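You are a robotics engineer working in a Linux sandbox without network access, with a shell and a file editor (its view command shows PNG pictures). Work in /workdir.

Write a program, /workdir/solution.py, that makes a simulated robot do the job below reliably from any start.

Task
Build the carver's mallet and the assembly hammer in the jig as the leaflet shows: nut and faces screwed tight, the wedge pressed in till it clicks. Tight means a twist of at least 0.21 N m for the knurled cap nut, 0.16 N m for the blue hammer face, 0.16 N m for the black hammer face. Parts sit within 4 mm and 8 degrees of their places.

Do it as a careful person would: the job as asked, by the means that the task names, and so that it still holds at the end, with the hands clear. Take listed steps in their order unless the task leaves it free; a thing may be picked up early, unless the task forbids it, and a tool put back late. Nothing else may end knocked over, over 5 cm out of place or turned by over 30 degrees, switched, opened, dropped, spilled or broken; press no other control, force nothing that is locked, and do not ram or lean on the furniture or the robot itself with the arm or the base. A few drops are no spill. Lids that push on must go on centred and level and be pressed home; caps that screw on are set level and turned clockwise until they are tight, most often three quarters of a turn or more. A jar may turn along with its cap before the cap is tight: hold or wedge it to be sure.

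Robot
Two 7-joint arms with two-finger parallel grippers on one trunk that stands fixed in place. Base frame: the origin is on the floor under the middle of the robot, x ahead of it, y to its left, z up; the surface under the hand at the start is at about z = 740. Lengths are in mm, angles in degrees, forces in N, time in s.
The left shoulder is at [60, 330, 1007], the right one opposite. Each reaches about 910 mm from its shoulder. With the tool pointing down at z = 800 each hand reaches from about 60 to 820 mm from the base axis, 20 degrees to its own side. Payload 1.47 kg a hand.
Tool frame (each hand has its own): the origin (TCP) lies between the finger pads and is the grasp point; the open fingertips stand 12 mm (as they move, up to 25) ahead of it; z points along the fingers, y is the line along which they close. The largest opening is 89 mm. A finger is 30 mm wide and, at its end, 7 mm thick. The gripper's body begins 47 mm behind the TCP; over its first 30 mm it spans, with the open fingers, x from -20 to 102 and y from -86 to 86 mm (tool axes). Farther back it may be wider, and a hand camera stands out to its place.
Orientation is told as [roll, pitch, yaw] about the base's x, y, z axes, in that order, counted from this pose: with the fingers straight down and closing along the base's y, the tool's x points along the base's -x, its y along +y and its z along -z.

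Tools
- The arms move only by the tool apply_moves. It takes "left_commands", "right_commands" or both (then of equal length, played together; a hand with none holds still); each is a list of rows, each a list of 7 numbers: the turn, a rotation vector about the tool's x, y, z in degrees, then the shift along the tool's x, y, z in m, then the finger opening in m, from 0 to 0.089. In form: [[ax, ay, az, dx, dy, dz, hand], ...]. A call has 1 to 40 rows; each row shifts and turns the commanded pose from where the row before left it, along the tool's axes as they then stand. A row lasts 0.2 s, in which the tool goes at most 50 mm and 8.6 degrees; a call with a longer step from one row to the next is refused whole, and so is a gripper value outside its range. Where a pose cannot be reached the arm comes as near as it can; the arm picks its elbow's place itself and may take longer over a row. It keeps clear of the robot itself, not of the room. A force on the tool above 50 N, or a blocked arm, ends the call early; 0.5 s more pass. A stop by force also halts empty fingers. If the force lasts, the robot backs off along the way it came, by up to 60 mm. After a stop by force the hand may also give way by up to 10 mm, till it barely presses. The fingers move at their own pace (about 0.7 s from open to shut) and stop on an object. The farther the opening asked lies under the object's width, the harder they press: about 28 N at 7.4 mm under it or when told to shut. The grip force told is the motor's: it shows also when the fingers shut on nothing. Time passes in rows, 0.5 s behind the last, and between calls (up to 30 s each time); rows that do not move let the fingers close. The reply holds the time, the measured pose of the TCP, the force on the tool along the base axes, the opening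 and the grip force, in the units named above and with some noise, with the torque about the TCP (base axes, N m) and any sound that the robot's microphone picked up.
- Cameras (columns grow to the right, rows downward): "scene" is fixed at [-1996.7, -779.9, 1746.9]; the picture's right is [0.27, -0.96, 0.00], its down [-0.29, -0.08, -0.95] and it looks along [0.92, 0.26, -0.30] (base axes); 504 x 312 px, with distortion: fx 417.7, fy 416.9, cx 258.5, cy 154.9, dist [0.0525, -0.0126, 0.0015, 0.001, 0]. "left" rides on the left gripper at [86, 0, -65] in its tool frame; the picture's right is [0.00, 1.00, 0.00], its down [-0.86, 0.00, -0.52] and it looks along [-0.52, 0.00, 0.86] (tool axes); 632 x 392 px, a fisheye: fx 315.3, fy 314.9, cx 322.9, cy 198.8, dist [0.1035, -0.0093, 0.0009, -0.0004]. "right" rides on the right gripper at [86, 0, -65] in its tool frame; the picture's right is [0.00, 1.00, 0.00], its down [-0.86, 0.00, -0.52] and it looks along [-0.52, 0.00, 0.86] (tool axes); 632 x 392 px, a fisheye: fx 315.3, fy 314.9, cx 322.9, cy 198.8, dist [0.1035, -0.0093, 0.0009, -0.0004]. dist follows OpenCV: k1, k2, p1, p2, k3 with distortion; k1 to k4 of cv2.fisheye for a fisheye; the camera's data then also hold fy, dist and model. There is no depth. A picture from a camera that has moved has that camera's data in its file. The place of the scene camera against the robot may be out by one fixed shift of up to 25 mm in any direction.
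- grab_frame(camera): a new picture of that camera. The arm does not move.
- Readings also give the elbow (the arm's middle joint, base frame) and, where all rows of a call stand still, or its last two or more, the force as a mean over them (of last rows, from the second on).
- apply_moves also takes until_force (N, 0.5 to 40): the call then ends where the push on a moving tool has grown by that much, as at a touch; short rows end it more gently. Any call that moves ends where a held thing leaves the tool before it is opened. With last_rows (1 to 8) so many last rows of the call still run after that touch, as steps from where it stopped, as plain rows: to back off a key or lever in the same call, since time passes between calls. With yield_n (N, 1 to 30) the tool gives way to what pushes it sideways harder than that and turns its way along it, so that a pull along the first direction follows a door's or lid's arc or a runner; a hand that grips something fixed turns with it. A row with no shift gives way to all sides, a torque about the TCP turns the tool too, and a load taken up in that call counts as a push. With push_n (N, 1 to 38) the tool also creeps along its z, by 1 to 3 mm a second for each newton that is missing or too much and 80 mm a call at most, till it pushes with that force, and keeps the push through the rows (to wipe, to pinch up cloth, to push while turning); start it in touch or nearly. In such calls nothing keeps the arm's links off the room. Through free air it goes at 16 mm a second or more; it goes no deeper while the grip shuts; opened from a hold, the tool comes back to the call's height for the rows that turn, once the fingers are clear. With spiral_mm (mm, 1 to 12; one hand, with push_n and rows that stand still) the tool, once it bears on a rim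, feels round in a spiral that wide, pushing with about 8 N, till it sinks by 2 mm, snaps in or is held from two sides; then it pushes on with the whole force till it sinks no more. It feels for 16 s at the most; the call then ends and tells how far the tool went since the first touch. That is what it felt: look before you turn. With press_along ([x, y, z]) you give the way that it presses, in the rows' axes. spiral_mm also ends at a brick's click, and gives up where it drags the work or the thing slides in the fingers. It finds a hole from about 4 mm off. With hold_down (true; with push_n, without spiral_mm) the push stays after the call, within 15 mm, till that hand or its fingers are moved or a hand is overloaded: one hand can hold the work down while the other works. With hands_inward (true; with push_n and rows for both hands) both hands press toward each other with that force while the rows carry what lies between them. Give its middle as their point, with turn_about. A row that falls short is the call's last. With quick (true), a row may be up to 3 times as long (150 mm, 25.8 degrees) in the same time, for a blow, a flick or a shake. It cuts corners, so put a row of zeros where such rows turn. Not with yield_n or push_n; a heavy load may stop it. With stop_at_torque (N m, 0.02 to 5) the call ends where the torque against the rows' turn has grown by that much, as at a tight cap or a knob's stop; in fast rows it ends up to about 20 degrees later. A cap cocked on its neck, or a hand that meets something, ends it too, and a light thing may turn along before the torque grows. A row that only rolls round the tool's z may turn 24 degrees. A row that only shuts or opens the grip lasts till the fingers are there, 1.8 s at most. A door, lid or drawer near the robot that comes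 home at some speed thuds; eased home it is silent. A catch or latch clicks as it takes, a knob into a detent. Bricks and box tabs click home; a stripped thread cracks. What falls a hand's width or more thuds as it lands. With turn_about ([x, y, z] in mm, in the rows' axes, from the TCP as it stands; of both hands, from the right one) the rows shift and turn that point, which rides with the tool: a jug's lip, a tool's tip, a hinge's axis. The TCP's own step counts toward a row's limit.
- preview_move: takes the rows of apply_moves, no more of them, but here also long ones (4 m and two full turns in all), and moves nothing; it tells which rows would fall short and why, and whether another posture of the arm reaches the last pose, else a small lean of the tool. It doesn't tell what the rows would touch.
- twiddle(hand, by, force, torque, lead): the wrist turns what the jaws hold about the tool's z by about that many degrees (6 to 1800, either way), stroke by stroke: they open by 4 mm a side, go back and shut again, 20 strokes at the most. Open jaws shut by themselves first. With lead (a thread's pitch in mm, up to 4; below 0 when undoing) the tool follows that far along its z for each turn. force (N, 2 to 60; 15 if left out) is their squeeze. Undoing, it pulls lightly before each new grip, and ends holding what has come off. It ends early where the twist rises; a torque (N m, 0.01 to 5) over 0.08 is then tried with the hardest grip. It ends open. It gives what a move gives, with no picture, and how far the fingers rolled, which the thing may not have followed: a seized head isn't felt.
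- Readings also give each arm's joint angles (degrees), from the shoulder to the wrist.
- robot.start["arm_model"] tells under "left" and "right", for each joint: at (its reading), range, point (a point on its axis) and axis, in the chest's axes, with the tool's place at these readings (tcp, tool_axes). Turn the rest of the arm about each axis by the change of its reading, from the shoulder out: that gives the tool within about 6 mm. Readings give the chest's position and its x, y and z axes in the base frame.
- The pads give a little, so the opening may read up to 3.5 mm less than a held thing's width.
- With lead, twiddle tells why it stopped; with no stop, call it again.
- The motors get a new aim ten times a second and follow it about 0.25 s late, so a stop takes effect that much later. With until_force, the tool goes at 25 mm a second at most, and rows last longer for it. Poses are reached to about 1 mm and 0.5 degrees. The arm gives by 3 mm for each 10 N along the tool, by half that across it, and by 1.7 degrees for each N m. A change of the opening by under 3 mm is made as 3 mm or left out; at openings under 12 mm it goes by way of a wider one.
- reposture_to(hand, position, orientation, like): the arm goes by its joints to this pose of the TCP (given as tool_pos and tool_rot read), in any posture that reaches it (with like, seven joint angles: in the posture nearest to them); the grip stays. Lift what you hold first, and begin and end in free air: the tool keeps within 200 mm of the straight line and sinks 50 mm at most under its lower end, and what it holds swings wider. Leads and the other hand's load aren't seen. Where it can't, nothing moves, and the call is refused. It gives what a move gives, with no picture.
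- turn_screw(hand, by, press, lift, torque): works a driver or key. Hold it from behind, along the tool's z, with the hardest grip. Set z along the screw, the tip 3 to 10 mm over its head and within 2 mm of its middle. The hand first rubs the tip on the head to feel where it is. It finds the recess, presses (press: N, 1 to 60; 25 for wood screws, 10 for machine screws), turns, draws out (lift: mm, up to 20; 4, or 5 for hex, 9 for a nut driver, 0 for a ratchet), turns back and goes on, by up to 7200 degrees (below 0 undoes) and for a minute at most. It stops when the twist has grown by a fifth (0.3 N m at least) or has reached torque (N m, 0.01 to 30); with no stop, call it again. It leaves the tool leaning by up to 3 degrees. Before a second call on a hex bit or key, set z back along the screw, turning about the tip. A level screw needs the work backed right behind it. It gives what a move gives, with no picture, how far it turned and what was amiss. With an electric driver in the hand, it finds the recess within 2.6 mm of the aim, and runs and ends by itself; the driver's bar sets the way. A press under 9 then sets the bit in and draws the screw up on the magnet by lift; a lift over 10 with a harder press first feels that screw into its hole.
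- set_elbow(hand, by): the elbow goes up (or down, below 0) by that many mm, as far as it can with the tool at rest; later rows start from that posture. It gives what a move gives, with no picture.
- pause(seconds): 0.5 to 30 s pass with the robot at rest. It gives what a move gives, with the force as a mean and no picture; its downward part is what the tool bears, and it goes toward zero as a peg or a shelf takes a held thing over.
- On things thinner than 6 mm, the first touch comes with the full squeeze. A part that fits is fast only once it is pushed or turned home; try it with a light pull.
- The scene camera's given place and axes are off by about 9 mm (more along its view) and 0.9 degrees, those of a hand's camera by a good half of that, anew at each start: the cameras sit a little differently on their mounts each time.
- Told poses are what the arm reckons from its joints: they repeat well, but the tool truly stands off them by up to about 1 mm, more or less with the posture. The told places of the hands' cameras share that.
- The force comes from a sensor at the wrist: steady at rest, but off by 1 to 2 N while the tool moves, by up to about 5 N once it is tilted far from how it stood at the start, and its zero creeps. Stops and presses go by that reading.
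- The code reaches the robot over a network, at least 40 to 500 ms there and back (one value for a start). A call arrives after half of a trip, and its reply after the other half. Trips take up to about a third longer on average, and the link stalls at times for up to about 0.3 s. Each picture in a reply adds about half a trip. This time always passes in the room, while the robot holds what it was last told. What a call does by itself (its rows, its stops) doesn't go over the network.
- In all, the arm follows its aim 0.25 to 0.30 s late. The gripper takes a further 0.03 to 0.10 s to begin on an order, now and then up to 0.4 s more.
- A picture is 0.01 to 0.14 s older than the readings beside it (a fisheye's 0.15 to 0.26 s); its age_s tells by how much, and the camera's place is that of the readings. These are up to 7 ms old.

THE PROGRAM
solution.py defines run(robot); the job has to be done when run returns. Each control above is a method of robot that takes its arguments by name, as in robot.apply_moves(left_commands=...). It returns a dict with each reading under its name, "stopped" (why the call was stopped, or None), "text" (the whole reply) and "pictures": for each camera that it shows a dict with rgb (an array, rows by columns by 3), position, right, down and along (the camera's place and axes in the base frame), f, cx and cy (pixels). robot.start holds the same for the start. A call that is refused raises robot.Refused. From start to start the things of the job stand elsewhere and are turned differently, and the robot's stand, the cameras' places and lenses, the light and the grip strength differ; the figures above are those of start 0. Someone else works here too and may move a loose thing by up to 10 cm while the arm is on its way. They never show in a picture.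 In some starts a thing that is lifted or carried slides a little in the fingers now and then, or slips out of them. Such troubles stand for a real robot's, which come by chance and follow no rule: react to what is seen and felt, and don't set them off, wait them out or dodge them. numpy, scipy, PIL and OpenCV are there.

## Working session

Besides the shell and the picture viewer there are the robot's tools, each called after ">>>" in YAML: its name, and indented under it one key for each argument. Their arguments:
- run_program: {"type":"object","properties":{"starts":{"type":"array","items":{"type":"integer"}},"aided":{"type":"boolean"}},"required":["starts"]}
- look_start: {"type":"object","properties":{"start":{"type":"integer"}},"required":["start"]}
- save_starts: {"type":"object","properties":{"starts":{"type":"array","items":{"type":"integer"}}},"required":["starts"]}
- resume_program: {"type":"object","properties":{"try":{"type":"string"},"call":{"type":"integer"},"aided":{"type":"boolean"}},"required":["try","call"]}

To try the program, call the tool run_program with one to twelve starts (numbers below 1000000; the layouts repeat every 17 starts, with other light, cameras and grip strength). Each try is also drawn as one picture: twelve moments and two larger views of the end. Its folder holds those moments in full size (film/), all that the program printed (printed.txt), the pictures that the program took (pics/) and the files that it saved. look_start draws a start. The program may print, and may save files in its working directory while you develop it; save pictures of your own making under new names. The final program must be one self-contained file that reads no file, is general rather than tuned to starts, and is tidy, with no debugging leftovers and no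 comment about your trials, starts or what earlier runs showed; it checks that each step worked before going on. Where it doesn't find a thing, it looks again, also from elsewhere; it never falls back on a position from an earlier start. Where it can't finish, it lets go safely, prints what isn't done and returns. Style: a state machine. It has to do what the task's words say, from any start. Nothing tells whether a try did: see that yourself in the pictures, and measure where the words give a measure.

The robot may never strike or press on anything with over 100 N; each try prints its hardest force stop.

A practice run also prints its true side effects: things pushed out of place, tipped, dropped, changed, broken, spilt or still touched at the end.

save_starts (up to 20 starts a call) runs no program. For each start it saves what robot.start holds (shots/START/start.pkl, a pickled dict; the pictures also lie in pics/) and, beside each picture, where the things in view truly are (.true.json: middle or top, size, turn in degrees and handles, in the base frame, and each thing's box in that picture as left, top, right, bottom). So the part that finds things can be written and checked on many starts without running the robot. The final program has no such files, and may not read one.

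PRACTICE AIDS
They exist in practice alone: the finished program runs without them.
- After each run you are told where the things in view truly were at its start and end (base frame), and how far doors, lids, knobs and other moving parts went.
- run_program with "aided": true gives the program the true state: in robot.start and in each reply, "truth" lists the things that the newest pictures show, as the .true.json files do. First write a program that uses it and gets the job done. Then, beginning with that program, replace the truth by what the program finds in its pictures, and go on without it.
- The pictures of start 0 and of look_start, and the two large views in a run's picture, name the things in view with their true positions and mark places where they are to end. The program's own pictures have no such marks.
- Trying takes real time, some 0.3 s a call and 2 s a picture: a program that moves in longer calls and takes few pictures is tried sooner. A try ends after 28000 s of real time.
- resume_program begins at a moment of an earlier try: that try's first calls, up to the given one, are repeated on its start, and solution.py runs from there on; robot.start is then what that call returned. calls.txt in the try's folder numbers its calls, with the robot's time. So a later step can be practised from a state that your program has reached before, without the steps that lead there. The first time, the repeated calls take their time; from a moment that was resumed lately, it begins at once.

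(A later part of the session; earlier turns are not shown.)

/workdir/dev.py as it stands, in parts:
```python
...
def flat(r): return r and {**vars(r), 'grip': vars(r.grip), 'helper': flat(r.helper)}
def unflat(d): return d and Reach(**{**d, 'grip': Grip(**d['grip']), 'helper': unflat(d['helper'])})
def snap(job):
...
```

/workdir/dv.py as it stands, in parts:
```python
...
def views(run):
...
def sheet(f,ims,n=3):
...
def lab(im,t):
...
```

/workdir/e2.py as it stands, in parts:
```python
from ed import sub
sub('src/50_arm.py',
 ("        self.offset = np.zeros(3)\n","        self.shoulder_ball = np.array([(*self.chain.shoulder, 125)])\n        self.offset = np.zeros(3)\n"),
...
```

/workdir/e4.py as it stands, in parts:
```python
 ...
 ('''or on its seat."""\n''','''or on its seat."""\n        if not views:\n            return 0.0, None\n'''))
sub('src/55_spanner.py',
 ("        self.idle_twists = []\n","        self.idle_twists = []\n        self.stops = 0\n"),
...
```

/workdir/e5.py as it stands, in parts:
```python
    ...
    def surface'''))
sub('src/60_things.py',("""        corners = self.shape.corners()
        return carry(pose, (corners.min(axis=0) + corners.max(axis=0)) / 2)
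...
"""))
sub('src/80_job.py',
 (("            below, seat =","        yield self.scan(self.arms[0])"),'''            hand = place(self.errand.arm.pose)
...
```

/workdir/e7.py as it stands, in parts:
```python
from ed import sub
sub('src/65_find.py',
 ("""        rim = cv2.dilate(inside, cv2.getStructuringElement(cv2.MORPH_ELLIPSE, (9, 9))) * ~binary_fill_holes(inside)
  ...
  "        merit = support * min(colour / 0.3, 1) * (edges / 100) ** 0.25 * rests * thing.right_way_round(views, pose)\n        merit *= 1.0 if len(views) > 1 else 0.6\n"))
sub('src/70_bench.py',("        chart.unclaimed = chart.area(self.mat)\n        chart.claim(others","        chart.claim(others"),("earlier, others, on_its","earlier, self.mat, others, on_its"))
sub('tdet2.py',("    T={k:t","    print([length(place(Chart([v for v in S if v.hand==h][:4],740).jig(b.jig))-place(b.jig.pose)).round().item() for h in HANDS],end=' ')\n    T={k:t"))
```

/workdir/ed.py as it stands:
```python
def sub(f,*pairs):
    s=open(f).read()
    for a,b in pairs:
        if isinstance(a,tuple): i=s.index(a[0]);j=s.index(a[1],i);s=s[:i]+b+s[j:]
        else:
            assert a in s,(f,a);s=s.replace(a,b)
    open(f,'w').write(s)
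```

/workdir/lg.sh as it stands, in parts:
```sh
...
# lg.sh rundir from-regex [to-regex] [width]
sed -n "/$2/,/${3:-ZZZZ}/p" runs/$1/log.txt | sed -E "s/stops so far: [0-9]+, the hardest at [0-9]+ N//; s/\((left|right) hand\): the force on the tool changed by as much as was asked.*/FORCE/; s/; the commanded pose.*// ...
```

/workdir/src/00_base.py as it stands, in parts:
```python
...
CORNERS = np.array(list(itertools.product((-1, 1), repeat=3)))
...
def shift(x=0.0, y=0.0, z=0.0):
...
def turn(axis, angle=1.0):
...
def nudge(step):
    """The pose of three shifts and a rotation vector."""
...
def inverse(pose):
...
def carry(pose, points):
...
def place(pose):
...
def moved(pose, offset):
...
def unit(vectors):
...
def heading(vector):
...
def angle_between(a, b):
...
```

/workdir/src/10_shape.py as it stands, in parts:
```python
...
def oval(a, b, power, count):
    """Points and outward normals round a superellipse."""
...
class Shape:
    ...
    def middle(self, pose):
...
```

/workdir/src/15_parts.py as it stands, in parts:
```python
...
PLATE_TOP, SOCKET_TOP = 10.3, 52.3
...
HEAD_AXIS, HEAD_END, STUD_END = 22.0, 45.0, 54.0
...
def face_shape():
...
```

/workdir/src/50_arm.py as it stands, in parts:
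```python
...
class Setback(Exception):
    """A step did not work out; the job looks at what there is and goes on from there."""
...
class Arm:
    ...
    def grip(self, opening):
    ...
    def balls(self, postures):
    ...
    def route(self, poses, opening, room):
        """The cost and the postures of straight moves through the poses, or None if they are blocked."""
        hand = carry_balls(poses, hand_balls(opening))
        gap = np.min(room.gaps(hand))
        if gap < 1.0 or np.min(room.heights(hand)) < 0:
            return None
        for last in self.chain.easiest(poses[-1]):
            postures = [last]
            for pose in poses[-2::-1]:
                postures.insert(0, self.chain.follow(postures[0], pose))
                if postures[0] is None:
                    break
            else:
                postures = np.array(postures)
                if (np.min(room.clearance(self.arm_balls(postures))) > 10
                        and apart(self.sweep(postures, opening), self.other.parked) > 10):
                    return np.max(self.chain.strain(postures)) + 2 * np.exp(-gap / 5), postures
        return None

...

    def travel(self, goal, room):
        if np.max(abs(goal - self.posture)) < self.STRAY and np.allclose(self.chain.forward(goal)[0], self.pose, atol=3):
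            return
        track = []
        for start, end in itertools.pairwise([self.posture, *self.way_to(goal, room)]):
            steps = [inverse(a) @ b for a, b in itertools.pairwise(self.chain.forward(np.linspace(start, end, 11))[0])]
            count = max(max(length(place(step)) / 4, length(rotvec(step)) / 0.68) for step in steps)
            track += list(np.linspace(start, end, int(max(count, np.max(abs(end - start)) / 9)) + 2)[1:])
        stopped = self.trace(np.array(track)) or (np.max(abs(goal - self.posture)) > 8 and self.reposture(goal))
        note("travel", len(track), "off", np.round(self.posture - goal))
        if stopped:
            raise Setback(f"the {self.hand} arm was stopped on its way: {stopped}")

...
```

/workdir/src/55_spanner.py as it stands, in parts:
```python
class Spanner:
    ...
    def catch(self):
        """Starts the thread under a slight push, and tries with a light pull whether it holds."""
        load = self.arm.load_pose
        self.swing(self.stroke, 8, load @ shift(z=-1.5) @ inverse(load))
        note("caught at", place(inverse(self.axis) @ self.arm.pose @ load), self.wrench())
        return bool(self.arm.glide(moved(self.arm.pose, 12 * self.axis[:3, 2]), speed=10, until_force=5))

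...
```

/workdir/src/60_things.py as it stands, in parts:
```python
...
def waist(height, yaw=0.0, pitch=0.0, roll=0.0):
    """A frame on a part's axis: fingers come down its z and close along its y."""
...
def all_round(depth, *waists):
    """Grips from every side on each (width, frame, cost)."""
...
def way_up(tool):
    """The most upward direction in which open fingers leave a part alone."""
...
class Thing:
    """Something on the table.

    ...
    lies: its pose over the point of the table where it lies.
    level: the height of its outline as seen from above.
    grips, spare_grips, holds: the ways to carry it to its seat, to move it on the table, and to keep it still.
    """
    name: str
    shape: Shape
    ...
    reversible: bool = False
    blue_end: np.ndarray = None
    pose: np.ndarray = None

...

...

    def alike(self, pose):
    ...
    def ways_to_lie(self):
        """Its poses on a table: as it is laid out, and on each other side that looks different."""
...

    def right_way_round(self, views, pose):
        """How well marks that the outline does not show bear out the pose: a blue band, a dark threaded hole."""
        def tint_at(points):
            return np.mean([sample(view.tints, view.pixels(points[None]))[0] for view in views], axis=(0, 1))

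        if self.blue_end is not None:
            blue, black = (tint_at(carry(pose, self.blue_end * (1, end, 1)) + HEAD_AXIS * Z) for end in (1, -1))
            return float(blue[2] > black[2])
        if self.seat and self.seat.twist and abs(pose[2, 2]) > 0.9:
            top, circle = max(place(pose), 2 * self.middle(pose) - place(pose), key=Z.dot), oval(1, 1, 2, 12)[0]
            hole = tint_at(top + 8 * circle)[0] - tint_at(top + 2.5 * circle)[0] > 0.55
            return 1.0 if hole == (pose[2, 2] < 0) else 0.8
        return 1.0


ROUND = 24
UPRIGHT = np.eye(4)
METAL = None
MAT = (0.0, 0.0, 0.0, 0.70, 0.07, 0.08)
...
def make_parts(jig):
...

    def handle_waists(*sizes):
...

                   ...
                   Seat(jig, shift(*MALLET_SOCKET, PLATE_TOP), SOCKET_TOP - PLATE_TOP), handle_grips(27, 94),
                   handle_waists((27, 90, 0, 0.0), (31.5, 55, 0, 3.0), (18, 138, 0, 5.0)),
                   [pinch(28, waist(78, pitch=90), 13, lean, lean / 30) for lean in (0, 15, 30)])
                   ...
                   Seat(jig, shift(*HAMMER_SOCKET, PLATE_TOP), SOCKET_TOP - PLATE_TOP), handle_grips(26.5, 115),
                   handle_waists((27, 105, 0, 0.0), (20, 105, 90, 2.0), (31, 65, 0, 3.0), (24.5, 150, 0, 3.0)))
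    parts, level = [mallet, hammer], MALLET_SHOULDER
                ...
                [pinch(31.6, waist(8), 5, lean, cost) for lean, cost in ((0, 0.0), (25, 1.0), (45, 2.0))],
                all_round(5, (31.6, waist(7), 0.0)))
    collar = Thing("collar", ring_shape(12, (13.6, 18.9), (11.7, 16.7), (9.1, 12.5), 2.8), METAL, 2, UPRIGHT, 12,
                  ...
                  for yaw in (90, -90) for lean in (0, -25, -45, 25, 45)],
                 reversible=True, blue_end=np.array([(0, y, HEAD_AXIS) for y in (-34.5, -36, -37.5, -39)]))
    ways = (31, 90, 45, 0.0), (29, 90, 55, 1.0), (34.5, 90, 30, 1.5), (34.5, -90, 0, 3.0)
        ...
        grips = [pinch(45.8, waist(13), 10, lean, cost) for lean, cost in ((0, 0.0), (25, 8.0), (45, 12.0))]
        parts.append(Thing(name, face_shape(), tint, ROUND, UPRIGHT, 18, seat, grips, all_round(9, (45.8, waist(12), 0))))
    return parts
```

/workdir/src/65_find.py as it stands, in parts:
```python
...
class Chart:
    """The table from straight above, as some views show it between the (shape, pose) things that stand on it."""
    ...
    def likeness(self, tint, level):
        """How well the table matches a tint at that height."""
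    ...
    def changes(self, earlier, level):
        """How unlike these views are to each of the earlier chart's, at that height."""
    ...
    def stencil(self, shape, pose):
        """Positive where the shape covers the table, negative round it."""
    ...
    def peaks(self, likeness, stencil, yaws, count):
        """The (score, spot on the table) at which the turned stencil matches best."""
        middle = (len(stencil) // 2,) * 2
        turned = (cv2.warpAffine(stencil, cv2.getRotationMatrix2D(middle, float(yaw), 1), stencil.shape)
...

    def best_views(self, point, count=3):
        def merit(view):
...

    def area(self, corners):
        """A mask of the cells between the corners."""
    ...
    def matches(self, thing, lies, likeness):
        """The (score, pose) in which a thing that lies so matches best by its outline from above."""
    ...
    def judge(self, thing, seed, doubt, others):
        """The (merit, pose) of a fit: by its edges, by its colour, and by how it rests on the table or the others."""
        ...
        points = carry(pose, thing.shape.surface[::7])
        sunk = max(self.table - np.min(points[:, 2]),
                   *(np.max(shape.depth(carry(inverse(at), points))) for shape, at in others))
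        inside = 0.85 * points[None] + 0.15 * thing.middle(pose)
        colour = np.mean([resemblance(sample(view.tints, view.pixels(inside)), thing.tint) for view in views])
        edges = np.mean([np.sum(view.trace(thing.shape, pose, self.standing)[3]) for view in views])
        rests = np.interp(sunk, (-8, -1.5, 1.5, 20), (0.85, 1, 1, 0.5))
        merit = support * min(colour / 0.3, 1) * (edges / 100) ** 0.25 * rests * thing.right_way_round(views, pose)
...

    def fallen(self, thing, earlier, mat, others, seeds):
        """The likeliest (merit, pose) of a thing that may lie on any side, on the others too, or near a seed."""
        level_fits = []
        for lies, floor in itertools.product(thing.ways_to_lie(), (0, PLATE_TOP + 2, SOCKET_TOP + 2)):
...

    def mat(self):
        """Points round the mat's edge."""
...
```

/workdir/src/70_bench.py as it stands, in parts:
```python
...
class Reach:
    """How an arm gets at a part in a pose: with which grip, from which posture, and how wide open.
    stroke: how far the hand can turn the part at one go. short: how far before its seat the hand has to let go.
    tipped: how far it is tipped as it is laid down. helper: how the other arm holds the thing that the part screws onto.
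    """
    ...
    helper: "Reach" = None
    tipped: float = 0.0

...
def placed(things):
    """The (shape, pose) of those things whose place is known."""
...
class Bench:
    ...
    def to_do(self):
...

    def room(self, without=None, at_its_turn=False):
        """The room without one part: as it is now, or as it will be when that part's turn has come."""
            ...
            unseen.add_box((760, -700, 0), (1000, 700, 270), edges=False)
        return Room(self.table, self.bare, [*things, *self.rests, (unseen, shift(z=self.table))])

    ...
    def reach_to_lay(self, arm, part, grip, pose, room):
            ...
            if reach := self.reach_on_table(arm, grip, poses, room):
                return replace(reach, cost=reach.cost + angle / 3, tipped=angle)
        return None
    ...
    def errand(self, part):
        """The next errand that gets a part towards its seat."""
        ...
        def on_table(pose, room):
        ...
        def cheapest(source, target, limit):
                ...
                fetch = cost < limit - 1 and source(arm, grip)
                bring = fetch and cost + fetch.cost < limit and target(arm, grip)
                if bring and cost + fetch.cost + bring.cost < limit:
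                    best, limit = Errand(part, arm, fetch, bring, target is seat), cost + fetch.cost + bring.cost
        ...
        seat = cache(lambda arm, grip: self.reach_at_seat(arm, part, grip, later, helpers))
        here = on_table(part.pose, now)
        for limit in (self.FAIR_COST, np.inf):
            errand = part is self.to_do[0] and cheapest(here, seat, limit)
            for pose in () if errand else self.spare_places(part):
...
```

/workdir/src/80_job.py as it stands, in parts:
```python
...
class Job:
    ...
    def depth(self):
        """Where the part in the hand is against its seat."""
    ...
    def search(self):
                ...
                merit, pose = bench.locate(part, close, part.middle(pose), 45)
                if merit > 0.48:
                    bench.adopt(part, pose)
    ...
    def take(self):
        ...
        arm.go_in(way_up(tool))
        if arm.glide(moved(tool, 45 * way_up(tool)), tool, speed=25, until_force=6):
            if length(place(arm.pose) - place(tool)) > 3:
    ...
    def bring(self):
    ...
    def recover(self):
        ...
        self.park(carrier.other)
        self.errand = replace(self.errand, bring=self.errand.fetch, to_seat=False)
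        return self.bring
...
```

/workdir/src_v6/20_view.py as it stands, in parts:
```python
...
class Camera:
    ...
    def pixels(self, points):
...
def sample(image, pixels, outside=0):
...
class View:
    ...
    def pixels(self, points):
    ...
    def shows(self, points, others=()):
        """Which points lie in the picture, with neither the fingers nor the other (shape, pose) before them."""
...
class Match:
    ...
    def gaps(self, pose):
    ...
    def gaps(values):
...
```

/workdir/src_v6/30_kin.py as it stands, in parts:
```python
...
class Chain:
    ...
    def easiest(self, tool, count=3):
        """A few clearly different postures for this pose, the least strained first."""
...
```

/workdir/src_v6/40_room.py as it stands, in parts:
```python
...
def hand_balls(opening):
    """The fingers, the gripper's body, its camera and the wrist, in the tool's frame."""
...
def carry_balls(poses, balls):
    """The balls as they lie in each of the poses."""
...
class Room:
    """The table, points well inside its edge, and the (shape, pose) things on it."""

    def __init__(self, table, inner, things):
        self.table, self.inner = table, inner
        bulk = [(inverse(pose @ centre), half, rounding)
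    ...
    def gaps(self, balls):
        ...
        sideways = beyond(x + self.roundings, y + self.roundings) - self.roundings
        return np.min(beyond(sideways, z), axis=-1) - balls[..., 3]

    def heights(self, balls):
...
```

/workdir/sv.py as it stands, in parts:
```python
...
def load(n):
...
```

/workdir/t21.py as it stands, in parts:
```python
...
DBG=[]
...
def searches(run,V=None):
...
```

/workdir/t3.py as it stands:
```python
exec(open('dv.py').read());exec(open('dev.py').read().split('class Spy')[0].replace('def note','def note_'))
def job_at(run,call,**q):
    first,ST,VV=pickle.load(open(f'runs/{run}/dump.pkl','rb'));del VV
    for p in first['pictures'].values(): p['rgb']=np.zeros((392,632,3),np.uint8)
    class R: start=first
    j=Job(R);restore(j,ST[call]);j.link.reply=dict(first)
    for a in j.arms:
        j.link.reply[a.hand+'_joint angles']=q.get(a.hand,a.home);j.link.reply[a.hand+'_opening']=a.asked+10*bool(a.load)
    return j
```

View /workdir/v/a.png

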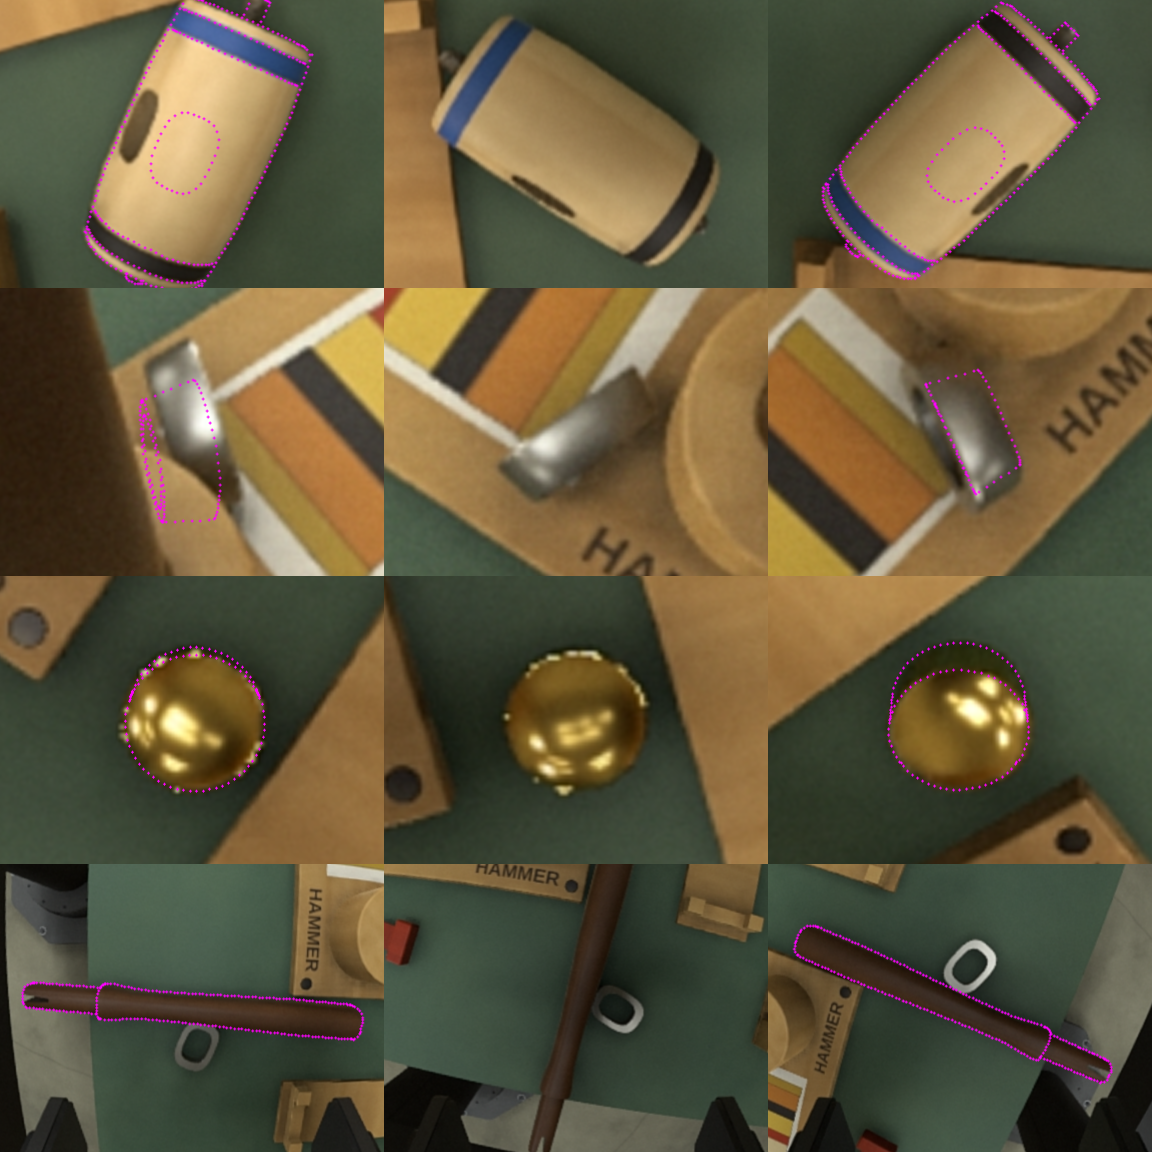

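```bash
cd /workdir && cat > t22.py <<'EOF'
# why no grip: t22.py run...
exec(open('t3.py').read());import sys
for run in sys.argv[1:]:
    ST=pickle.load(open(f'runs/{run}/dump.pkl','rb'))[1];call=max(k for k in ST if ST[k]['state']=='choose');j=job_at(run,call);b=j.bench;p=b.to_do[0];room=b.room(p);o=[]
    for g in p.spare_grips+p.grips:
        for pose in p.alike(p.pose):
            tool=pose@g.pose
            if abs(tool[2,1])>.75 or tool[2,2]>-.15:continue
            B=carry_balls([tool,moved(tool,55*way_up(tool))],hand_balls(g.width+10));G=room.gaps(B);gap=G.min();h=room.heights(B).min()
            o.append((round(float(min(gap-1,h)),1),round(float(gap),1),round(float(h),1),int(G.min(0).argmin()),int(angle_between(tool[:3,2],-Z)),int(heading(tool[:3,0])),[len(a.chain.easiest(tool)) for a in j.arms] if min(gap,h)>-1 else 0,[bool(a.route([moved(tool,55*way_up(tool)),tool],g.width+10,room)) for a in j.arms]))
    print(run,p.name,p.middle(p.pose),len(o))
    for x in sorted(o,key=lambda x:-x[0])[:5]:print('  ',x)
    t=time.time()
    try:e=b.errand(p);print('  OK',e.arm.hand,e.to_seat,e.fetch.cost,e.bring.tipped,time.time()-t)
    except Setback as s:print('  ',s,time.time()-t)
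EOF
OMP_NUM_THREADS=1 python3 t22.py 025_start62 025_start64 025_start69;  awk '/^== /{s=$2} /located|SETBACK|in hand|seen|caught/{if(f)print s,$0} /DROP cap nut/{f=1;print} /left to go/{if(f&&n++%12==0)print}' runs/025_start71/log.txt | tr -s ' ' | cut -c1-130 | head -24
```

```text
025_start62 collar [447.7  -78.78 755.49] 30
   (-9.6, -8.6, -7.0, 14, 58, -114, 0, [False, False])
   (-9.7, -8.7, 0.4, 2, 33, 66, 0, [False, False])
   (-9.8, -8.8, -2.0, 32, 38, 66, 0, [False, False])
   (-10.3, -9.3, 12.9, 13, 63, -114, 0, [False, False])
   (-10.6, -9.6, -2.0, 32, 40, 66, 0, [False, False])
   no hand can bring the collar to its place 2.1300899982452393
025_start64 cap nut [482.46 -98.23 751.28] 384
   (-4.3, -3.3, 3.9, 2, 19, -89, 0, [False, False])
   (-4.3, -3.3, 4.1, 11, 25, 90, 0, [False, False])
   (-4.3, -3.3, 5.1, 11, 25, 90, 0, [False, False])
   (-4.6, -3.6, 4.3, 11, 45, 90, 0, [False, False])
   (-4.6, -3.6, 5.3, 11, 45, 90, 0, [False, False])
   no hand can bring the cap nut to its place 14.933371782302856
025_start69 hammer handle [ 349.11 -275.16  756.6 ] 26
   (-6.2, -5.2, 6.8, 2, 35, -1, 0, [False, False])
   (-6.2, -5.2, 6.8, 0, 44, -6, 0, [False, False])
   (-6.2, -5.2, 6.8, 13, 34, 174, 0, [False, False])
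   (-6.2, -5.2, 6.8, 11, 45, 179, 0, [False, False])
   (-6.2, -5.2, 6.8, 11, 53, -179, 0, [False, False])
   no hand can bring the hammer handle to its place 1.157203197479248
 # DROP cap nut carry [ 505.63 -96.28 1020.24]
bring # SETBACK the cap nut is not in the fingers
search # located cap nut 0.953 [ 509.41 -126.6 749.97] tilt 180.0 2
search # located cap nut 0.826 [ 509.13 -126.88 756.02] tilt 4.637 3
approach # seen [0.15 0.17 0. ] 0.697
bring # in hand [ 1.62 0.03 -1.74] [-0.05 6.33 -0.02] 0.751
 # left to go [ 0.67 -1.54 20.05]
insert # SETBACK the cap nut does not go in
bring # in hand [ 0.17 0.07 -0.36] [0.11 0.14 0.04] 0.809
approach # seen [-2.59 0.48 0. ] 0.632
bring # in hand [ 4.23 0.01 -3.7 ] [-0. 1.17 -0. ] 0.983
approach # seen [ 0.66 -1.14 0. ] 0.616
bring # in hand [ 4.03 0.12 -5.8 ] [0.03 1.13 0.02] 0.757
 # left to go [-0.04 -1.17 19.82]
insert # SETBACK the cap nut does not go in
bring # in hand [ 0.32 0.02 -0.29] [ 0.19 -0.31 0.09] 0.765
approach # seen [-1.07 -0.5 0. ] 0.454
bring # in hand [ 5.75 0.16 -7.33] [ 0.03 -10.67 -0.01] 0.744
bring # SETBACK the cap nut has slid in the fingers
bring # in hand [-0.56 -0.17 1.98] [-0.07 0.9 -0.05] 0.975
approach # seen [ 0.71 -0.64 0. ] 0.377
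approach # SETBACK the cap nut is not where it was
search # located cap nut 0.864 [440.73 -93.69 756.22] tilt 10.303 2
search # located cap nut 0.838 [440.76 -94.19 756.11] tilt 5.498 3
```

```bash
cd /workdir && python3 - <<'EOF'
from ed import sub
sub('t21.py',("    f=2 if","    for up in (1,-1):\n        for d in sorted([d for d in DBG if d[1][2,2]*up>0],key=lambda d:-d[0])[:2]:print('    ',np.round([d[0],*p.middle(d[1]),angle_between(d[1][:3,2],Z),*d[2:7],p.right_way_round(g[-3:],d[1])],2))\n    f=2 if"),("else 3","else 4"))
EOF
OMP_NUM_THREADS=1 python3 t21.py "025_start71:cap nut" "025_start71:cap nut:1"
```

```text
025_start71:cap nut 0.8256884740333218 [ 509.12 -126.87  755.98] 4.695453992846341 {'centre': [510.0, -127.0, 750.0], 'yaw': 6.0, 'tilt': 180, 'foot_top_z': [740.0, 760.0]}
     [   0.83  509.12 -126.87  755.98    4.7     0.81    1.    105.67   -1.03    1.      1.  ]
     [   0.82  509.13 -126.87  756.04    4.66    0.81    1.    105.33   -1.02    1.      1.  ]
     [   0.76  509.32 -126.18  750.    174.78    0.74    1.    111.93    0.45    1.      1.  ]
     [   0.76  509.5  -126.54  749.86  177.05    0.74    1.    111.47    0.38    1.      1.  ]
025_start71:cap nut:1 0.8405553821524697 [440.76 -94.19 756.1 ] 5.488780490283759 {'centre': [441.0, -95.0, 750.0], 'yaw': -23.0, 'tilt': 180, 'foot_top_z': [740.0, 760.0]}
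     [  0.84 440.76 -94.19 756.1    5.49   0.88   1.   103.    -3.74   1.     1.  ]
     [  0.84 440.76 -94.2  756.19   5.47   0.88   1.   103.    -3.84   1.     1.  ]
     [  0.8  441.11 -94.41 749.97 178.84   0.78   1.   111.73   0.11   1.     1.  ]
     [  0.8  441.1  -94.41 749.9  178.86   0.78   1.   111.73   0.18   1.     1.  ]
```

View /workdir/v/a.png

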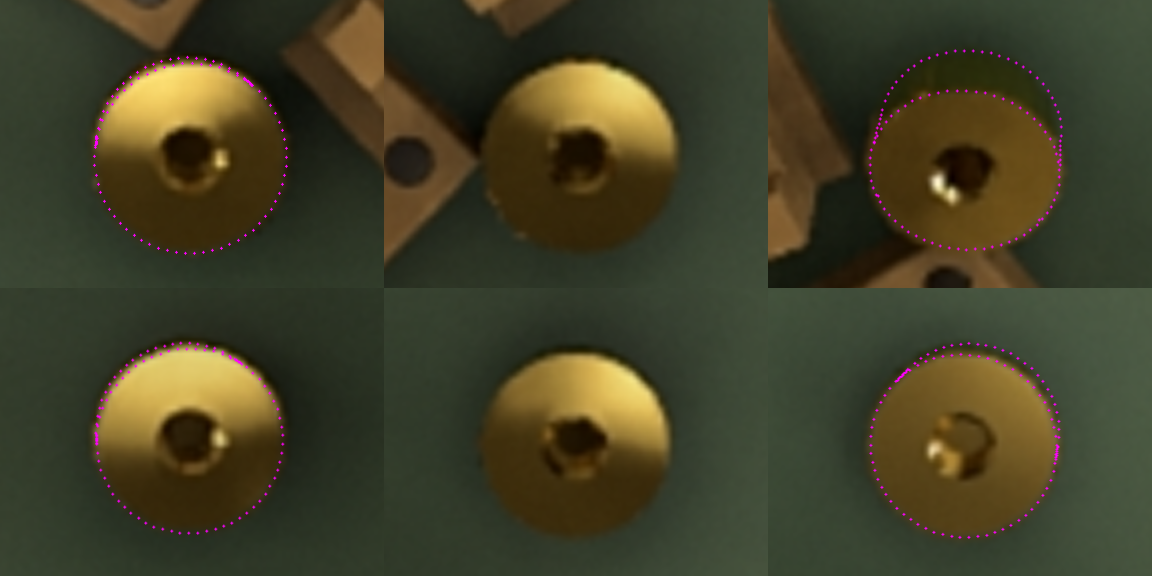

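```bash
cd /workdir && cat > t23.py <<'EOF'
exec(open('t21.py').read().split("if __name__=='__main__':\n  ims")[0]);ims=[]
for run,name in (('025_start64','cap nut'),('025_start71','cap nut'),('025_start69','hammer handle')):
    p,t,g,b=[s for s in searches(run) if s[0].name==name][0];c=np.array(t['centre'],float);c[0]+=40;Chart.CELL=.5
    ch=Chart(g[-3:],b.table,(),c[:2]-100,c[:2]+100);v=max(g,key=lambda v:np.mean(v.shows(ch.cells[::20,::20].reshape(-1,3)))+unit(place(v.pose)-c)[2])
    im=sample(v.raw,v.pixels(ch.cells+8*Z)).copy()
    for sh,pose in b.rests+placed([b.jig]):
        for ce,h,_ in sh.bulk:cv2.polylines(im,[cv2.convexHull(((carry(pose@ce,CORNERS*h)-ch.cells[0,0])[:,1::-1]/.5).astype(np.int32))],True,(255,0,255),1)
    ims.append(im);print([(k,x['centre'],x['size'],x['foot_top_z'],x['yaw']) for k,x in {k:x for v in b.first_views for k,x in v.truth.items()}.items() if 'rest' in k],[carry(r,(107,0,0))[:2].round() for _,r in b.rests])
sheet('v/a.png',ims,3)
EOF
OMP_NUM_THREADS=1 python3 t23.py
```

```text
[] [array([512., 230.]), array([ 487., -130.])]
[] [array([517., 185.]), array([ 613., -179.])]
[] [array([479.,  26.]), array([ 514., -362.])]
```

View /workdir/v/a.png

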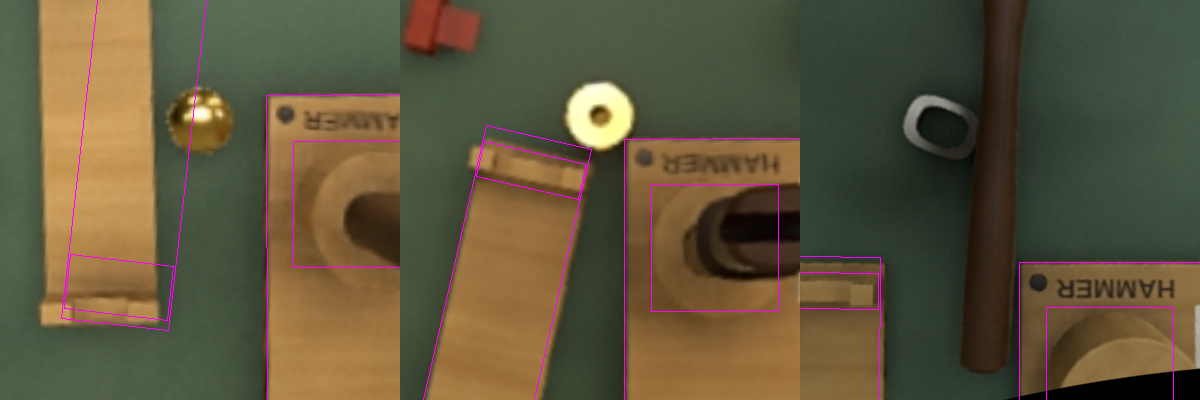

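```bash
cd /workdir && cat > t24.py <<'EOF'
exec(open('t3.py').read());V=views('025_start64');c=np.array([487.,-130,748]);ims=[];Chart.CELL=1.;ch=Chart([],748,(),c[:2]-(120,70),c[:2]+(120,70))
for v in V[6:]:
    if np.mean(v.shows(ch.cells[::20,::20].reshape(-1,3)))>.8 and unit(place(v.pose)-c)[2]>.6:
        im=sample(v.raw,v.pixels(ch.cells)).copy();im[:,97]=(255,0,255);ims.append(lab(im,'%d %s'%(v.call,(v.tag[1] or '')[:9])))
print(len(ims));sheet('v/a.png',[ims[int(i)] for i in np.linspace(0,len(ims)-4,9)],9)
EOF
OMP_NUM_THREADS=1 python3 t24.py; grep -n "DROP" runs/025_start64/log.txt; grep -B14 -A16 "SETBACK the thread" runs/025_start68/log.txt | sed -E "s/\((left|right) hand\): the force on the tool changed by as much as was asked.*/FORCE/; s/; the commanded pose.*//; s/'//g; s/ +/ /g; s/until_force/uf/; s/ q \[.*\]//" | cut -c1-165; grep located runs/025_start68/log.txt | tail -4
```

```text
15
460:   # DROP orange ring carry [612.3  466.78 933.65]
551:   # DROP brass disc carry [662.1  245.58 965.85]
639:   # DROP cap nut carry [ 469.3   -47.02 1029.35]
884 1621.2 apply l 12 {uf: 6} [575.4, -118.5, 977.1] F [-1.2, 0.7, 0.9] M [-0.04, -0.15, 0.07] o 74.9 0.2
885 1623.3 apply l 1 [575.5, -118.4, 977.1] F [-1.2, 0.7, 0.6] M [-0.04, -0.15, 0.06] o 50.6 27.4 
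886 1624.3 apply l 1 {uf: 8} [574.2, -117.9, 977.1] F [-1.4, 0.3, 2.8] M [0.06, -0.22, 0.08] o 50.6 27.9 
887 1625.5 pause l [574.6, -117.7, 977.1] F [-1.1, 0.4, 2.8] M [-0.01, -0.2, 0.07] o 50.6 27.3 
888 pic left view 104
 # look 
== insert blue face right tilt 0 after call 888 cpu 114
889 1627.1 apply r 1 [576.3, -207.6, 967.6] F [-0.2, 0.5, -0.9] M [0.12, 0.0, -0.02] o 45.4 23.8 
890 1628.8 apply r 5 {uf: 8, yield_n: 2} [576.3, -189.1, 967.4] F [-0.4, -5.9, -0.3] M [0.23, -0.01, 0.08] o 45.4 24.2
 # left to go [ 0.53 -0.23 -1.48]
== screw blue face right tilt 0 after call 890 cpu 114
891 1634.8 apply r 26 {quick: False} [577.0, -187.9, 967.6] F [-0.2, -6.5, 0.1] M [0.04, -0.02, -0.05] o 45.4 24.2
 # caught at [ 0.67 -0.69 -5.18] [-0.07 0.22 0.02]
892 1637.0 apply r 7 {uf: 5} [575.0, -193.2, 966.7] F [-1.6, 3.2, -1.1] M [-0.01, -0.02, -0.2] o 45.4 24.2
 # SETBACK the thread of the blue face has not caught
== recover blue face right tilt 0 after call 892 cpu 114
893 1638.6 apply r 3 {uf: 10} [573.7, -198.1, 966.6] F [-2.6, 1.8, -1.6] M [0.12, -0.01, 0.15] o 45.4 23.9 stopped in row 2 FORCE
894 1639.8 apply r 1 [575.9, -198.7, 966.6] F [-0.2, 0.7, -0.6] M [0.15, 0.0, -0.01] o 55.7 0.1 
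895 1641.2 apply r 3 [575.7, -231.4, 967.1] F [-0.3, 0.7, -0.4] M [0.12, 0.01, -0.03] o 55.7 0.1 
896 1642.3 apply l 1 [571.7, -124.0, 977.1] F [-1.1, 0.6, 0.6] M [-0.04, -0.13, 0.06] o 60.5 0.0 
897 1643.9 apply l 4 [572.0, -100.2, 1028.2] F [-0.9, 0.7, 0.4] M [-0.05, -0.1, 0.05] o 60.5 0.0
== choose after call 897 cpu 114
== search blue face right tilt 0 after call 897 cpu 114
898 1645.0 apply r 1 [575.5, -231.1, 967.0] F [-0.2, 0.7, -0.6] M [0.15, 0.01, -0.02] o 87.7 0.0 
899 1647.9 apply l 9 [586.6, 225.6, 1083.5] F [-1.2, 0.6, 1.1] M [-0.03, -0.14, 0.01] o 60.5 0.0
900 1649.0 apply l 2 [563.5, 289.7, 1090.9] F [-0.9, 0.7, 0.7] M [-0.07, -0.1, 0.01] o 60.5 0.1 
901 1650.4 repos l [549.0, 320.5, 1094.2] F [-1.1, 0.5, 0.6] M [-0.05, -0.15, 0.0] o 60.5 0.0
902 1651.7 repos l [532.9, 349.1, 1097.2] F [-0.7, 0.4, 0.8] M [-0.02, -0.08, 0.0] o 60.5 0.0
903 1654.2 apply l 9 [328.7, 518.7, 1098.3] F [-1.0, 0.7, 0.2] M [-0.08, -0.12, -0.01] o 60.5 0.1
904 1655.4 repos l [329.3, 519.7, 1098.3] F [-1.0, 0.6, 0.7] M [-0.08, -0.14, -0.01] o 60.5 0.1
 # travel 22 off [ 1. -0. -1. 0. -0. -0. 0.]
   # located blue face 0.699 [ 546.37 -433.62  753.75] tilt 0.0 2
   # located blue face 0.646 [ 545.85 -433.61  750.85] tilt 2.207 3
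   # located blue face 0.518 [ 575.06 -180.86  967.11] tilt 90.914 2
   # located blue face 0.521 [ 574.8  -179.86  964.85] tilt 91.439 3
```

View /workdir/v/a.png

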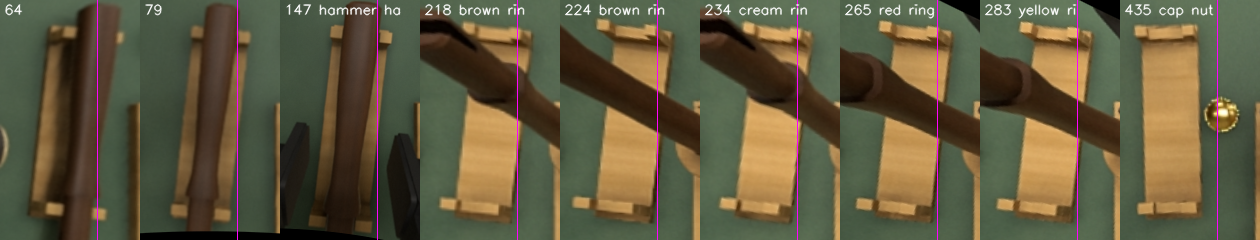

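```bash
cd /workdir && cat > e8.py <<'EOF'
from ed import sub
sub('src/65_find.py',
 (("        middle = (len(stencil) // 2,) * 2","    def best_views"),'''        middle, found = (len(stencil) // 2,) * 2, []
        best, best_yaws = np.zeros((2, *likeness.shape), np.float32)
        for yaw in yaws:
            turned = cv2.warpAffine(stencil, cv2.getRotationMatrix2D(middle, float(yaw), 1), stencil.shape)
            scores = cv2.filter2D(likeness, -1, turned, borderType=cv2.BORDER_CONSTANT)
            best_yaws[scores > best] = yaw
            best = np.maximum(best, scores)
        floor = max(0.12, 0.4 * best.max())
        while len(found) < count and best.max() > floor:
            i, j = np.unravel_index(np.argmax(best), best.shape)
            found.append((best[i, j], shift(*self.cells[i, j]) @ turn(Z, best_yaws[i, j])))
            cv2.circle(best, (int(j), int(i)), 15, 0, -1)
        return found

'''),
 (("        sunk = max(self.table","        inside = 0.85"),'''        sunk, borne = (max(self.table - np.min(each[:, 2]),
                           *(np.max(shape.depth(carry(inverse(at), each))) for shape, at in others))
                       for each in (points, points - 2.5 * Z))
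'''),
 ("rests = np.interp(sunk, (-8, -1.5, 1.5, 20), (0.85, 1, 1, 0.5))","rests = np.interp(sunk, (1.5, 7), (1, 0.7)) * np.interp(borne, (-1.5, 0.5), (0.75, 1))"),
 (("        level_fits = []","    def mat(self)"),'''        def best(results):
            return max(results, key=lambda result: result[0])

        found, flat, free = [], (5, 5, 0, 0, 0, 10), (5, 5, 5, 10, 10, 10)
        for lies, floor in itertools.product(thing.ways_to_lie(), (0, PLATE_TOP + 2, SOCKET_TOP + 2)):
            level = floor + 1.4 * thing.middle(lies)[2]
            fresh = self.area(mat) * np.maximum(self.changes(earlier, level), self.unclaimed * (not floor))
            for _, seed in self.matches(thing, lies, self.likeness(thing.tint, level) * fresh):
                merit, pose = self.judge(thing, moved(seed, floor * Z), flat, others)
                found += [(1.05 * merit, pose), self.judge(thing, pose, free, others)]
        found += [self.judge(thing, seed, free, others) for seed in seeds]
        middle = shift(*thing.middle(UPRIGHT))
        for steps in (np.outer(range(15, 360, 15), (0, 0, 0, 0, 1, 0)), np.random.default_rng(0).normal(0, free, (24, 6))):
            centred = best(found)[1] @ middle
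            found += [self.judge(thing, centred @ nudge(step) @ inverse(middle), free, others) for step in steps]
        return best(found)

'''))
sub('src/60_things.py',
 (("    def right_way_round","\n\nROUND = 24"),'''    def right_way_round(self, views, pose):
        """How well marks that the outline does not show bear out the pose: a blue band, a dark hole."""
        def tint_at(points):
            return np.mean([sample(view.tints, view.pixels(carry(pose, [points]))) for view in views], axis=(0, 1, 2))

        if self.band is not None and tint_at(self.band)[2] < tint_at(self.band * (1, -1, 1))[2]:
            return 0.0
        if not self.hole or abs(pose[2, 2]) < 0.4:
            return 1.0
        top = 2 * self.middle(UPRIGHT) * (pose[2, 2] > 0)
        dark = tint_at(top + oval(*self.hole, 2, 12)[0])[0] - tint_at(top + oval(2.5, 2.5, 2, 12)[0])[0] > 0.5
        return (1.2 if dark else 0.85) if self.reversible or pose[2, 2] < 0 else 0.8 if dark else 1.0
'''),
 ("    blue_end: np.ndarray = None\n","    band: np.ndarray = None\n    hole: tuple = None\n"),
 ("    level: the height of its outline as seen from above.\n","    level: the height of its outline as seen from above.\n    band: points on its blue band. hole: the radii of an oval round the hole in its underside.\n"),
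 ("reversible=True, blue_end=np.array([(0, y, HEAD_AXIS) for y in (-34.5, -36, -37.5, -39)]))","reversible=True, band=np.array([(0, y, HEAD_AXIS) for y in (-34.5, -36, -37.5, -39)]), hole=(11.5, 18))"),
 ("all_round(5, (31.6, waist(7), 0.0)))","all_round(5, (31.6, waist(7), 0.0)), hole=(8, 8))"),
 ("        parts.append(Thing(name, face_shape(), tint, ROUND, UPRIGHT, 18, seat, grips, all_round(9, (45.8, waist(12), 0))))","        parts.append(Thing(name, face_shape(), tint, ROUND, UPRIGHT, 18, seat, grips,\n                           all_round(9, (45.8, waist(12), 0.0)), hole=(8, 8)))"),
 ("(27, 90, 0, 0.0), (31.5, 55, 0, 3.0), (18, 138, 0, 5.0))","(27, 90, 0, 0.0), (31.5, 55, 0, 3.0), (18, 138, 0, 5.0), (18, 175, 0, 9.0))"),
 ("handle_waists((27, 105, 0, 0.0), (20, 105, 90, 2.0), (31, 65, 0, 3.0), (24.5, 150, 0, 3.0)))","handle_waists((27, 105, 0, 0.0), (20, 105, 90, 2.0), (31, 65, 0, 3.0), (22, 65, 90, 5.0),\n                                 (24.5, 150, 0, 3.0), (18.6, 150, 90, 5.0), (24, 200, 0, 9.0), (17.2, 200, 90, 9.0)))"))
sub('src/60_things.py',('''            return np.mean([sample(view.tints, view.pixels(carry(pose, [points]))) for view in views], axis=(0, 1, 2))

        if self.band is not None and tint_at(self.band)[2] < tint_at(self.band * (1, -1, 1))[2]:''','''            points = carry(pose, [points]) + rise * Z
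            return np.mean([sample(view.tints, view.pixels(points)) for view in views], axis=(0, 1, 2))

        if self.band is not None and tint_at(self.band, HEAD_AXIS)[2] < tint_at(self.band * (1, -1, 1), HEAD_AXIS)[2]:'''),("def tint_at(points):","def tint_at(points, rise=0.0):"),("band: points on its blue band.","band: points on its axis within the blue band."))
sub('src/55_spanner.py',("12 * self.axis[:3, 2]","28 * self.axis[:3, 2]"))
sub('src/40_room.py',('''things on it."""

    def __init__(self, table, inner, things):
        self.table, self.inner = table, inner''','''things on it, taken as smaller by a slack."""

    def __init__(self, table, inner, things, slack):
        self.table, self.inner, self.slack = table, inner, slack'''),("axis=-1) - balls[..., 3]\n","axis=-1) - balls[..., 3] + self.slack\n"))
sub('src/50_arm.py',
 ("        gap = np.min(room.gaps(hand))\n        if gap < 1.0 or np.min","        gaps = room.gaps(hand)\n        gap = min(np.min(gaps), np.min(gaps[0]) - room.slack)\n        if gap < 1.0 or np.min"),
 ("    def travel(self, goal, room):","    def travel(self, goal, room, retries=2):"),
 ("""        if stopped:
            raise Setback(f"the {self.hand} arm was""","""        if stopped == "wrong posture" and retries:
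            self.travel(goal, room, retries - 1)
        elif stopped:
            raise Setback(f"the {self.hand} arm was"""))
sub('src/70_bench.py',("at_its_turn=False):","at_its_turn=False, slack=0.0):"),("(unseen, shift(z=self.table))])","(unseen, shift(z=self.table))], slack)"),
 ("""        here = on_table(part.pose, now)
        for limit in (self.FAIR_COST, np.inf):
""","""        for limit, slack in ((self.FAIR_COST, 0), (np.inf, 0), (np.inf, 5), (np.inf, 12)):
            here = on_table(part.pose, self.room(part, slack=slack))
"""),
 ("""                bring = fetch and cost + fetch.cost < limit and target(arm, grip)
""","""                sure = fetch and (target is not seat or abs((fetch.pose @ grip.pose)[2, 1]) < 0.2)
                bring = sure and cost + fetch.cost < limit and target(arm, grip)
"""),
 ("    tipped: how far it is tipped as it is laid down. helper: how the other arm holds the thing that the part screws onto.","    helper: how the other arm holds what the part screws onto. topples: the part may not stay as it is laid down."),
 ("    tipped: float = 0.0","    topples: bool = False"),("tipped=angle)","topples=angle > 0)"))
sub('src/80_job.py',("bring.tipped","bring.topples"),("bring=self.errand.fetch,","bring=replace(self.errand.fetch, topples=True),"),("if merit > 0.48:","if merit > max(0.52 - 0.02 * self.tries, 0.42):"))
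sub('dev.py',("Reach(**{**d,","Reach(**{**{k: v for k, v in d.items() if k != 'tipped'},"))
EOF
python3 e8.py; sed -i 's/\.tipped/.topples/g' tfar.py; export OMP_NUM_THREADS=1; (python3 t22.py 025_start64 025_start69 2>&1 | grep -v "^   (" > o4.txt &) ; python3 t21.py "025_start60:hammer head" "025_start62:collar" "025_start71:cap nut" "025_start71:cap nut:1" | cut -c1-170; cat o4.txt; for s in 62 68 70; do grep -A9 "SETBACK.*wrong posture" runs/025_start$s/log.txt | grep -E "^==|travel" | cut -c1-60 | tr '\n' ' '; echo; done
```

```text
025_start60:hammer head 1.089498849040026 [ 473.56 -297.95  766.45] 63.51334347656371 {'centre': [473.0, -298.0, 765.0], 'yaw': 150.0, 'tilt': 90, 'foot_top_z': [732.0, 7
     [   1.09  473.56 -297.95  766.45   63.51    0.7     0.69  282.67    0.32    1.      1.2 ]
     [   1.09  473.55 -297.94  766.46   63.41    0.7     0.69  283.33    0.32    1.      1.2 ]
     [   1.09  473.55 -297.93  766.47  116.65    0.7     0.69  283.67    0.29    1.      1.2 ]
     [   1.08  473.57 -297.97  766.43  117.62    0.69    0.69  292.33    0.34    1.      1.2 ]
025_start62:collar 0.4644511641315843 [448.18 -78.95 755.13] 92.9153823860728 {'centre': [449.0, -75.0, 765.0], 'yaw': -20.0, 'tilt': 82, 'foot_top_z': [750.0, 780.0]}
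     [  0.43 448.37 -75.98 768.35  85.51   0.44   0.99  95.67   0.29   1.     1.  ]
     [  0.43 449.63 -79.21 762.18  83.92   0.45   0.99  88.75   1.72   1.     1.  ]
     [  0.46 448.18 -78.95 755.13  92.92   0.6    0.99  84.45   5.     1.     1.  ]
     [  0.45 448.17 -78.89 755.29  92.96   0.58   0.99  86.15   5.11   1.     1.  ]
025_start71:cap nut 0.9471498698133726 [ 509.44 -126.94  749.97] 180.0 {'centre': [510.0, -127.0, 750.0], 'yaw': 6.0, 'tilt': 180, 'foot_top_z': [740.0, 760.0]}
     [   0.68  508.96 -126.89  756.01    7.71    0.79    1.    104.     -1.7     1.      1.  ]
     [   0.67  509.12 -126.87  755.98    4.7     0.81    1.    105.67   -1.03    1.      1.  ]
     [   0.92  509.67 -126.65  749.89  177.13    0.75    1.    111.23    0.36    1.      1.2 ]
     [   0.92  509.22 -126.26  749.85  175.26    0.74    1.    112.4     0.58    1.      1.2 ]
025_start71:cap nut:1 1.0039400893052546 [440.94 -94.34 749.97] 180.0 {'centre': [441.0, -95.0, 750.0], 'yaw': -23.0, 'tilt': 180, 'foot_top_z': [740.0, 760.0]}
     [  0.73 440.75 -94.21 756.75  11.43   0.82   1.   105.    -3.     1.     1.  ]
     [  0.71 440.73 -94.19 756.09   6.21   0.87   1.   102.67  -3.49   1.     1.  ]
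     [  0.97 441.34 -94.09 749.93 176.96   0.78   1.   112.2    0.31   1.     1.2 ]
     [  0.97 441.31 -94.36 749.98 177.59   0.78   1.   111.73   0.23   1.     1.2 ]
025_start64 cap nut [482.46 -98.23 751.28] 384
Traceback (most recent call last):
  File "/workdir/t22.py", line 14, in <module>
    try:e=b.errand(p);print('  OK',e.arm.hand,e.to_seat,e.fetch.cost,e.bring.tipped,time.time()-t)
                                                                     ^^^^^^^^^^^^^^
AttributeError: 'Reach' object has no attribute 'tipped'
== recover orange ring left tilt 45 after call 311 cpu 36 == choose  after call 311 cpu 36 == approach orange ring left tilt 45 after call 311 cpu 37 
== recover mallet handle left tilt 55 after call 149 cpu 19 == choose  after call 149 cpu 19 == search mallet handle left tilt 55 after call 149 cpu 19    # travel 7 off [-1.  0.  1.  0.  0.  0.  0.] 
== recover hammer handle right tilt 55 after call 260 cpu 33 == choose  after call 260 cpu 33 == search hammer handle right tilt 55 after call 260 cpu 33    # travel 12 off [-1.  0.  1. -0. -0.  0.  0.] 
```

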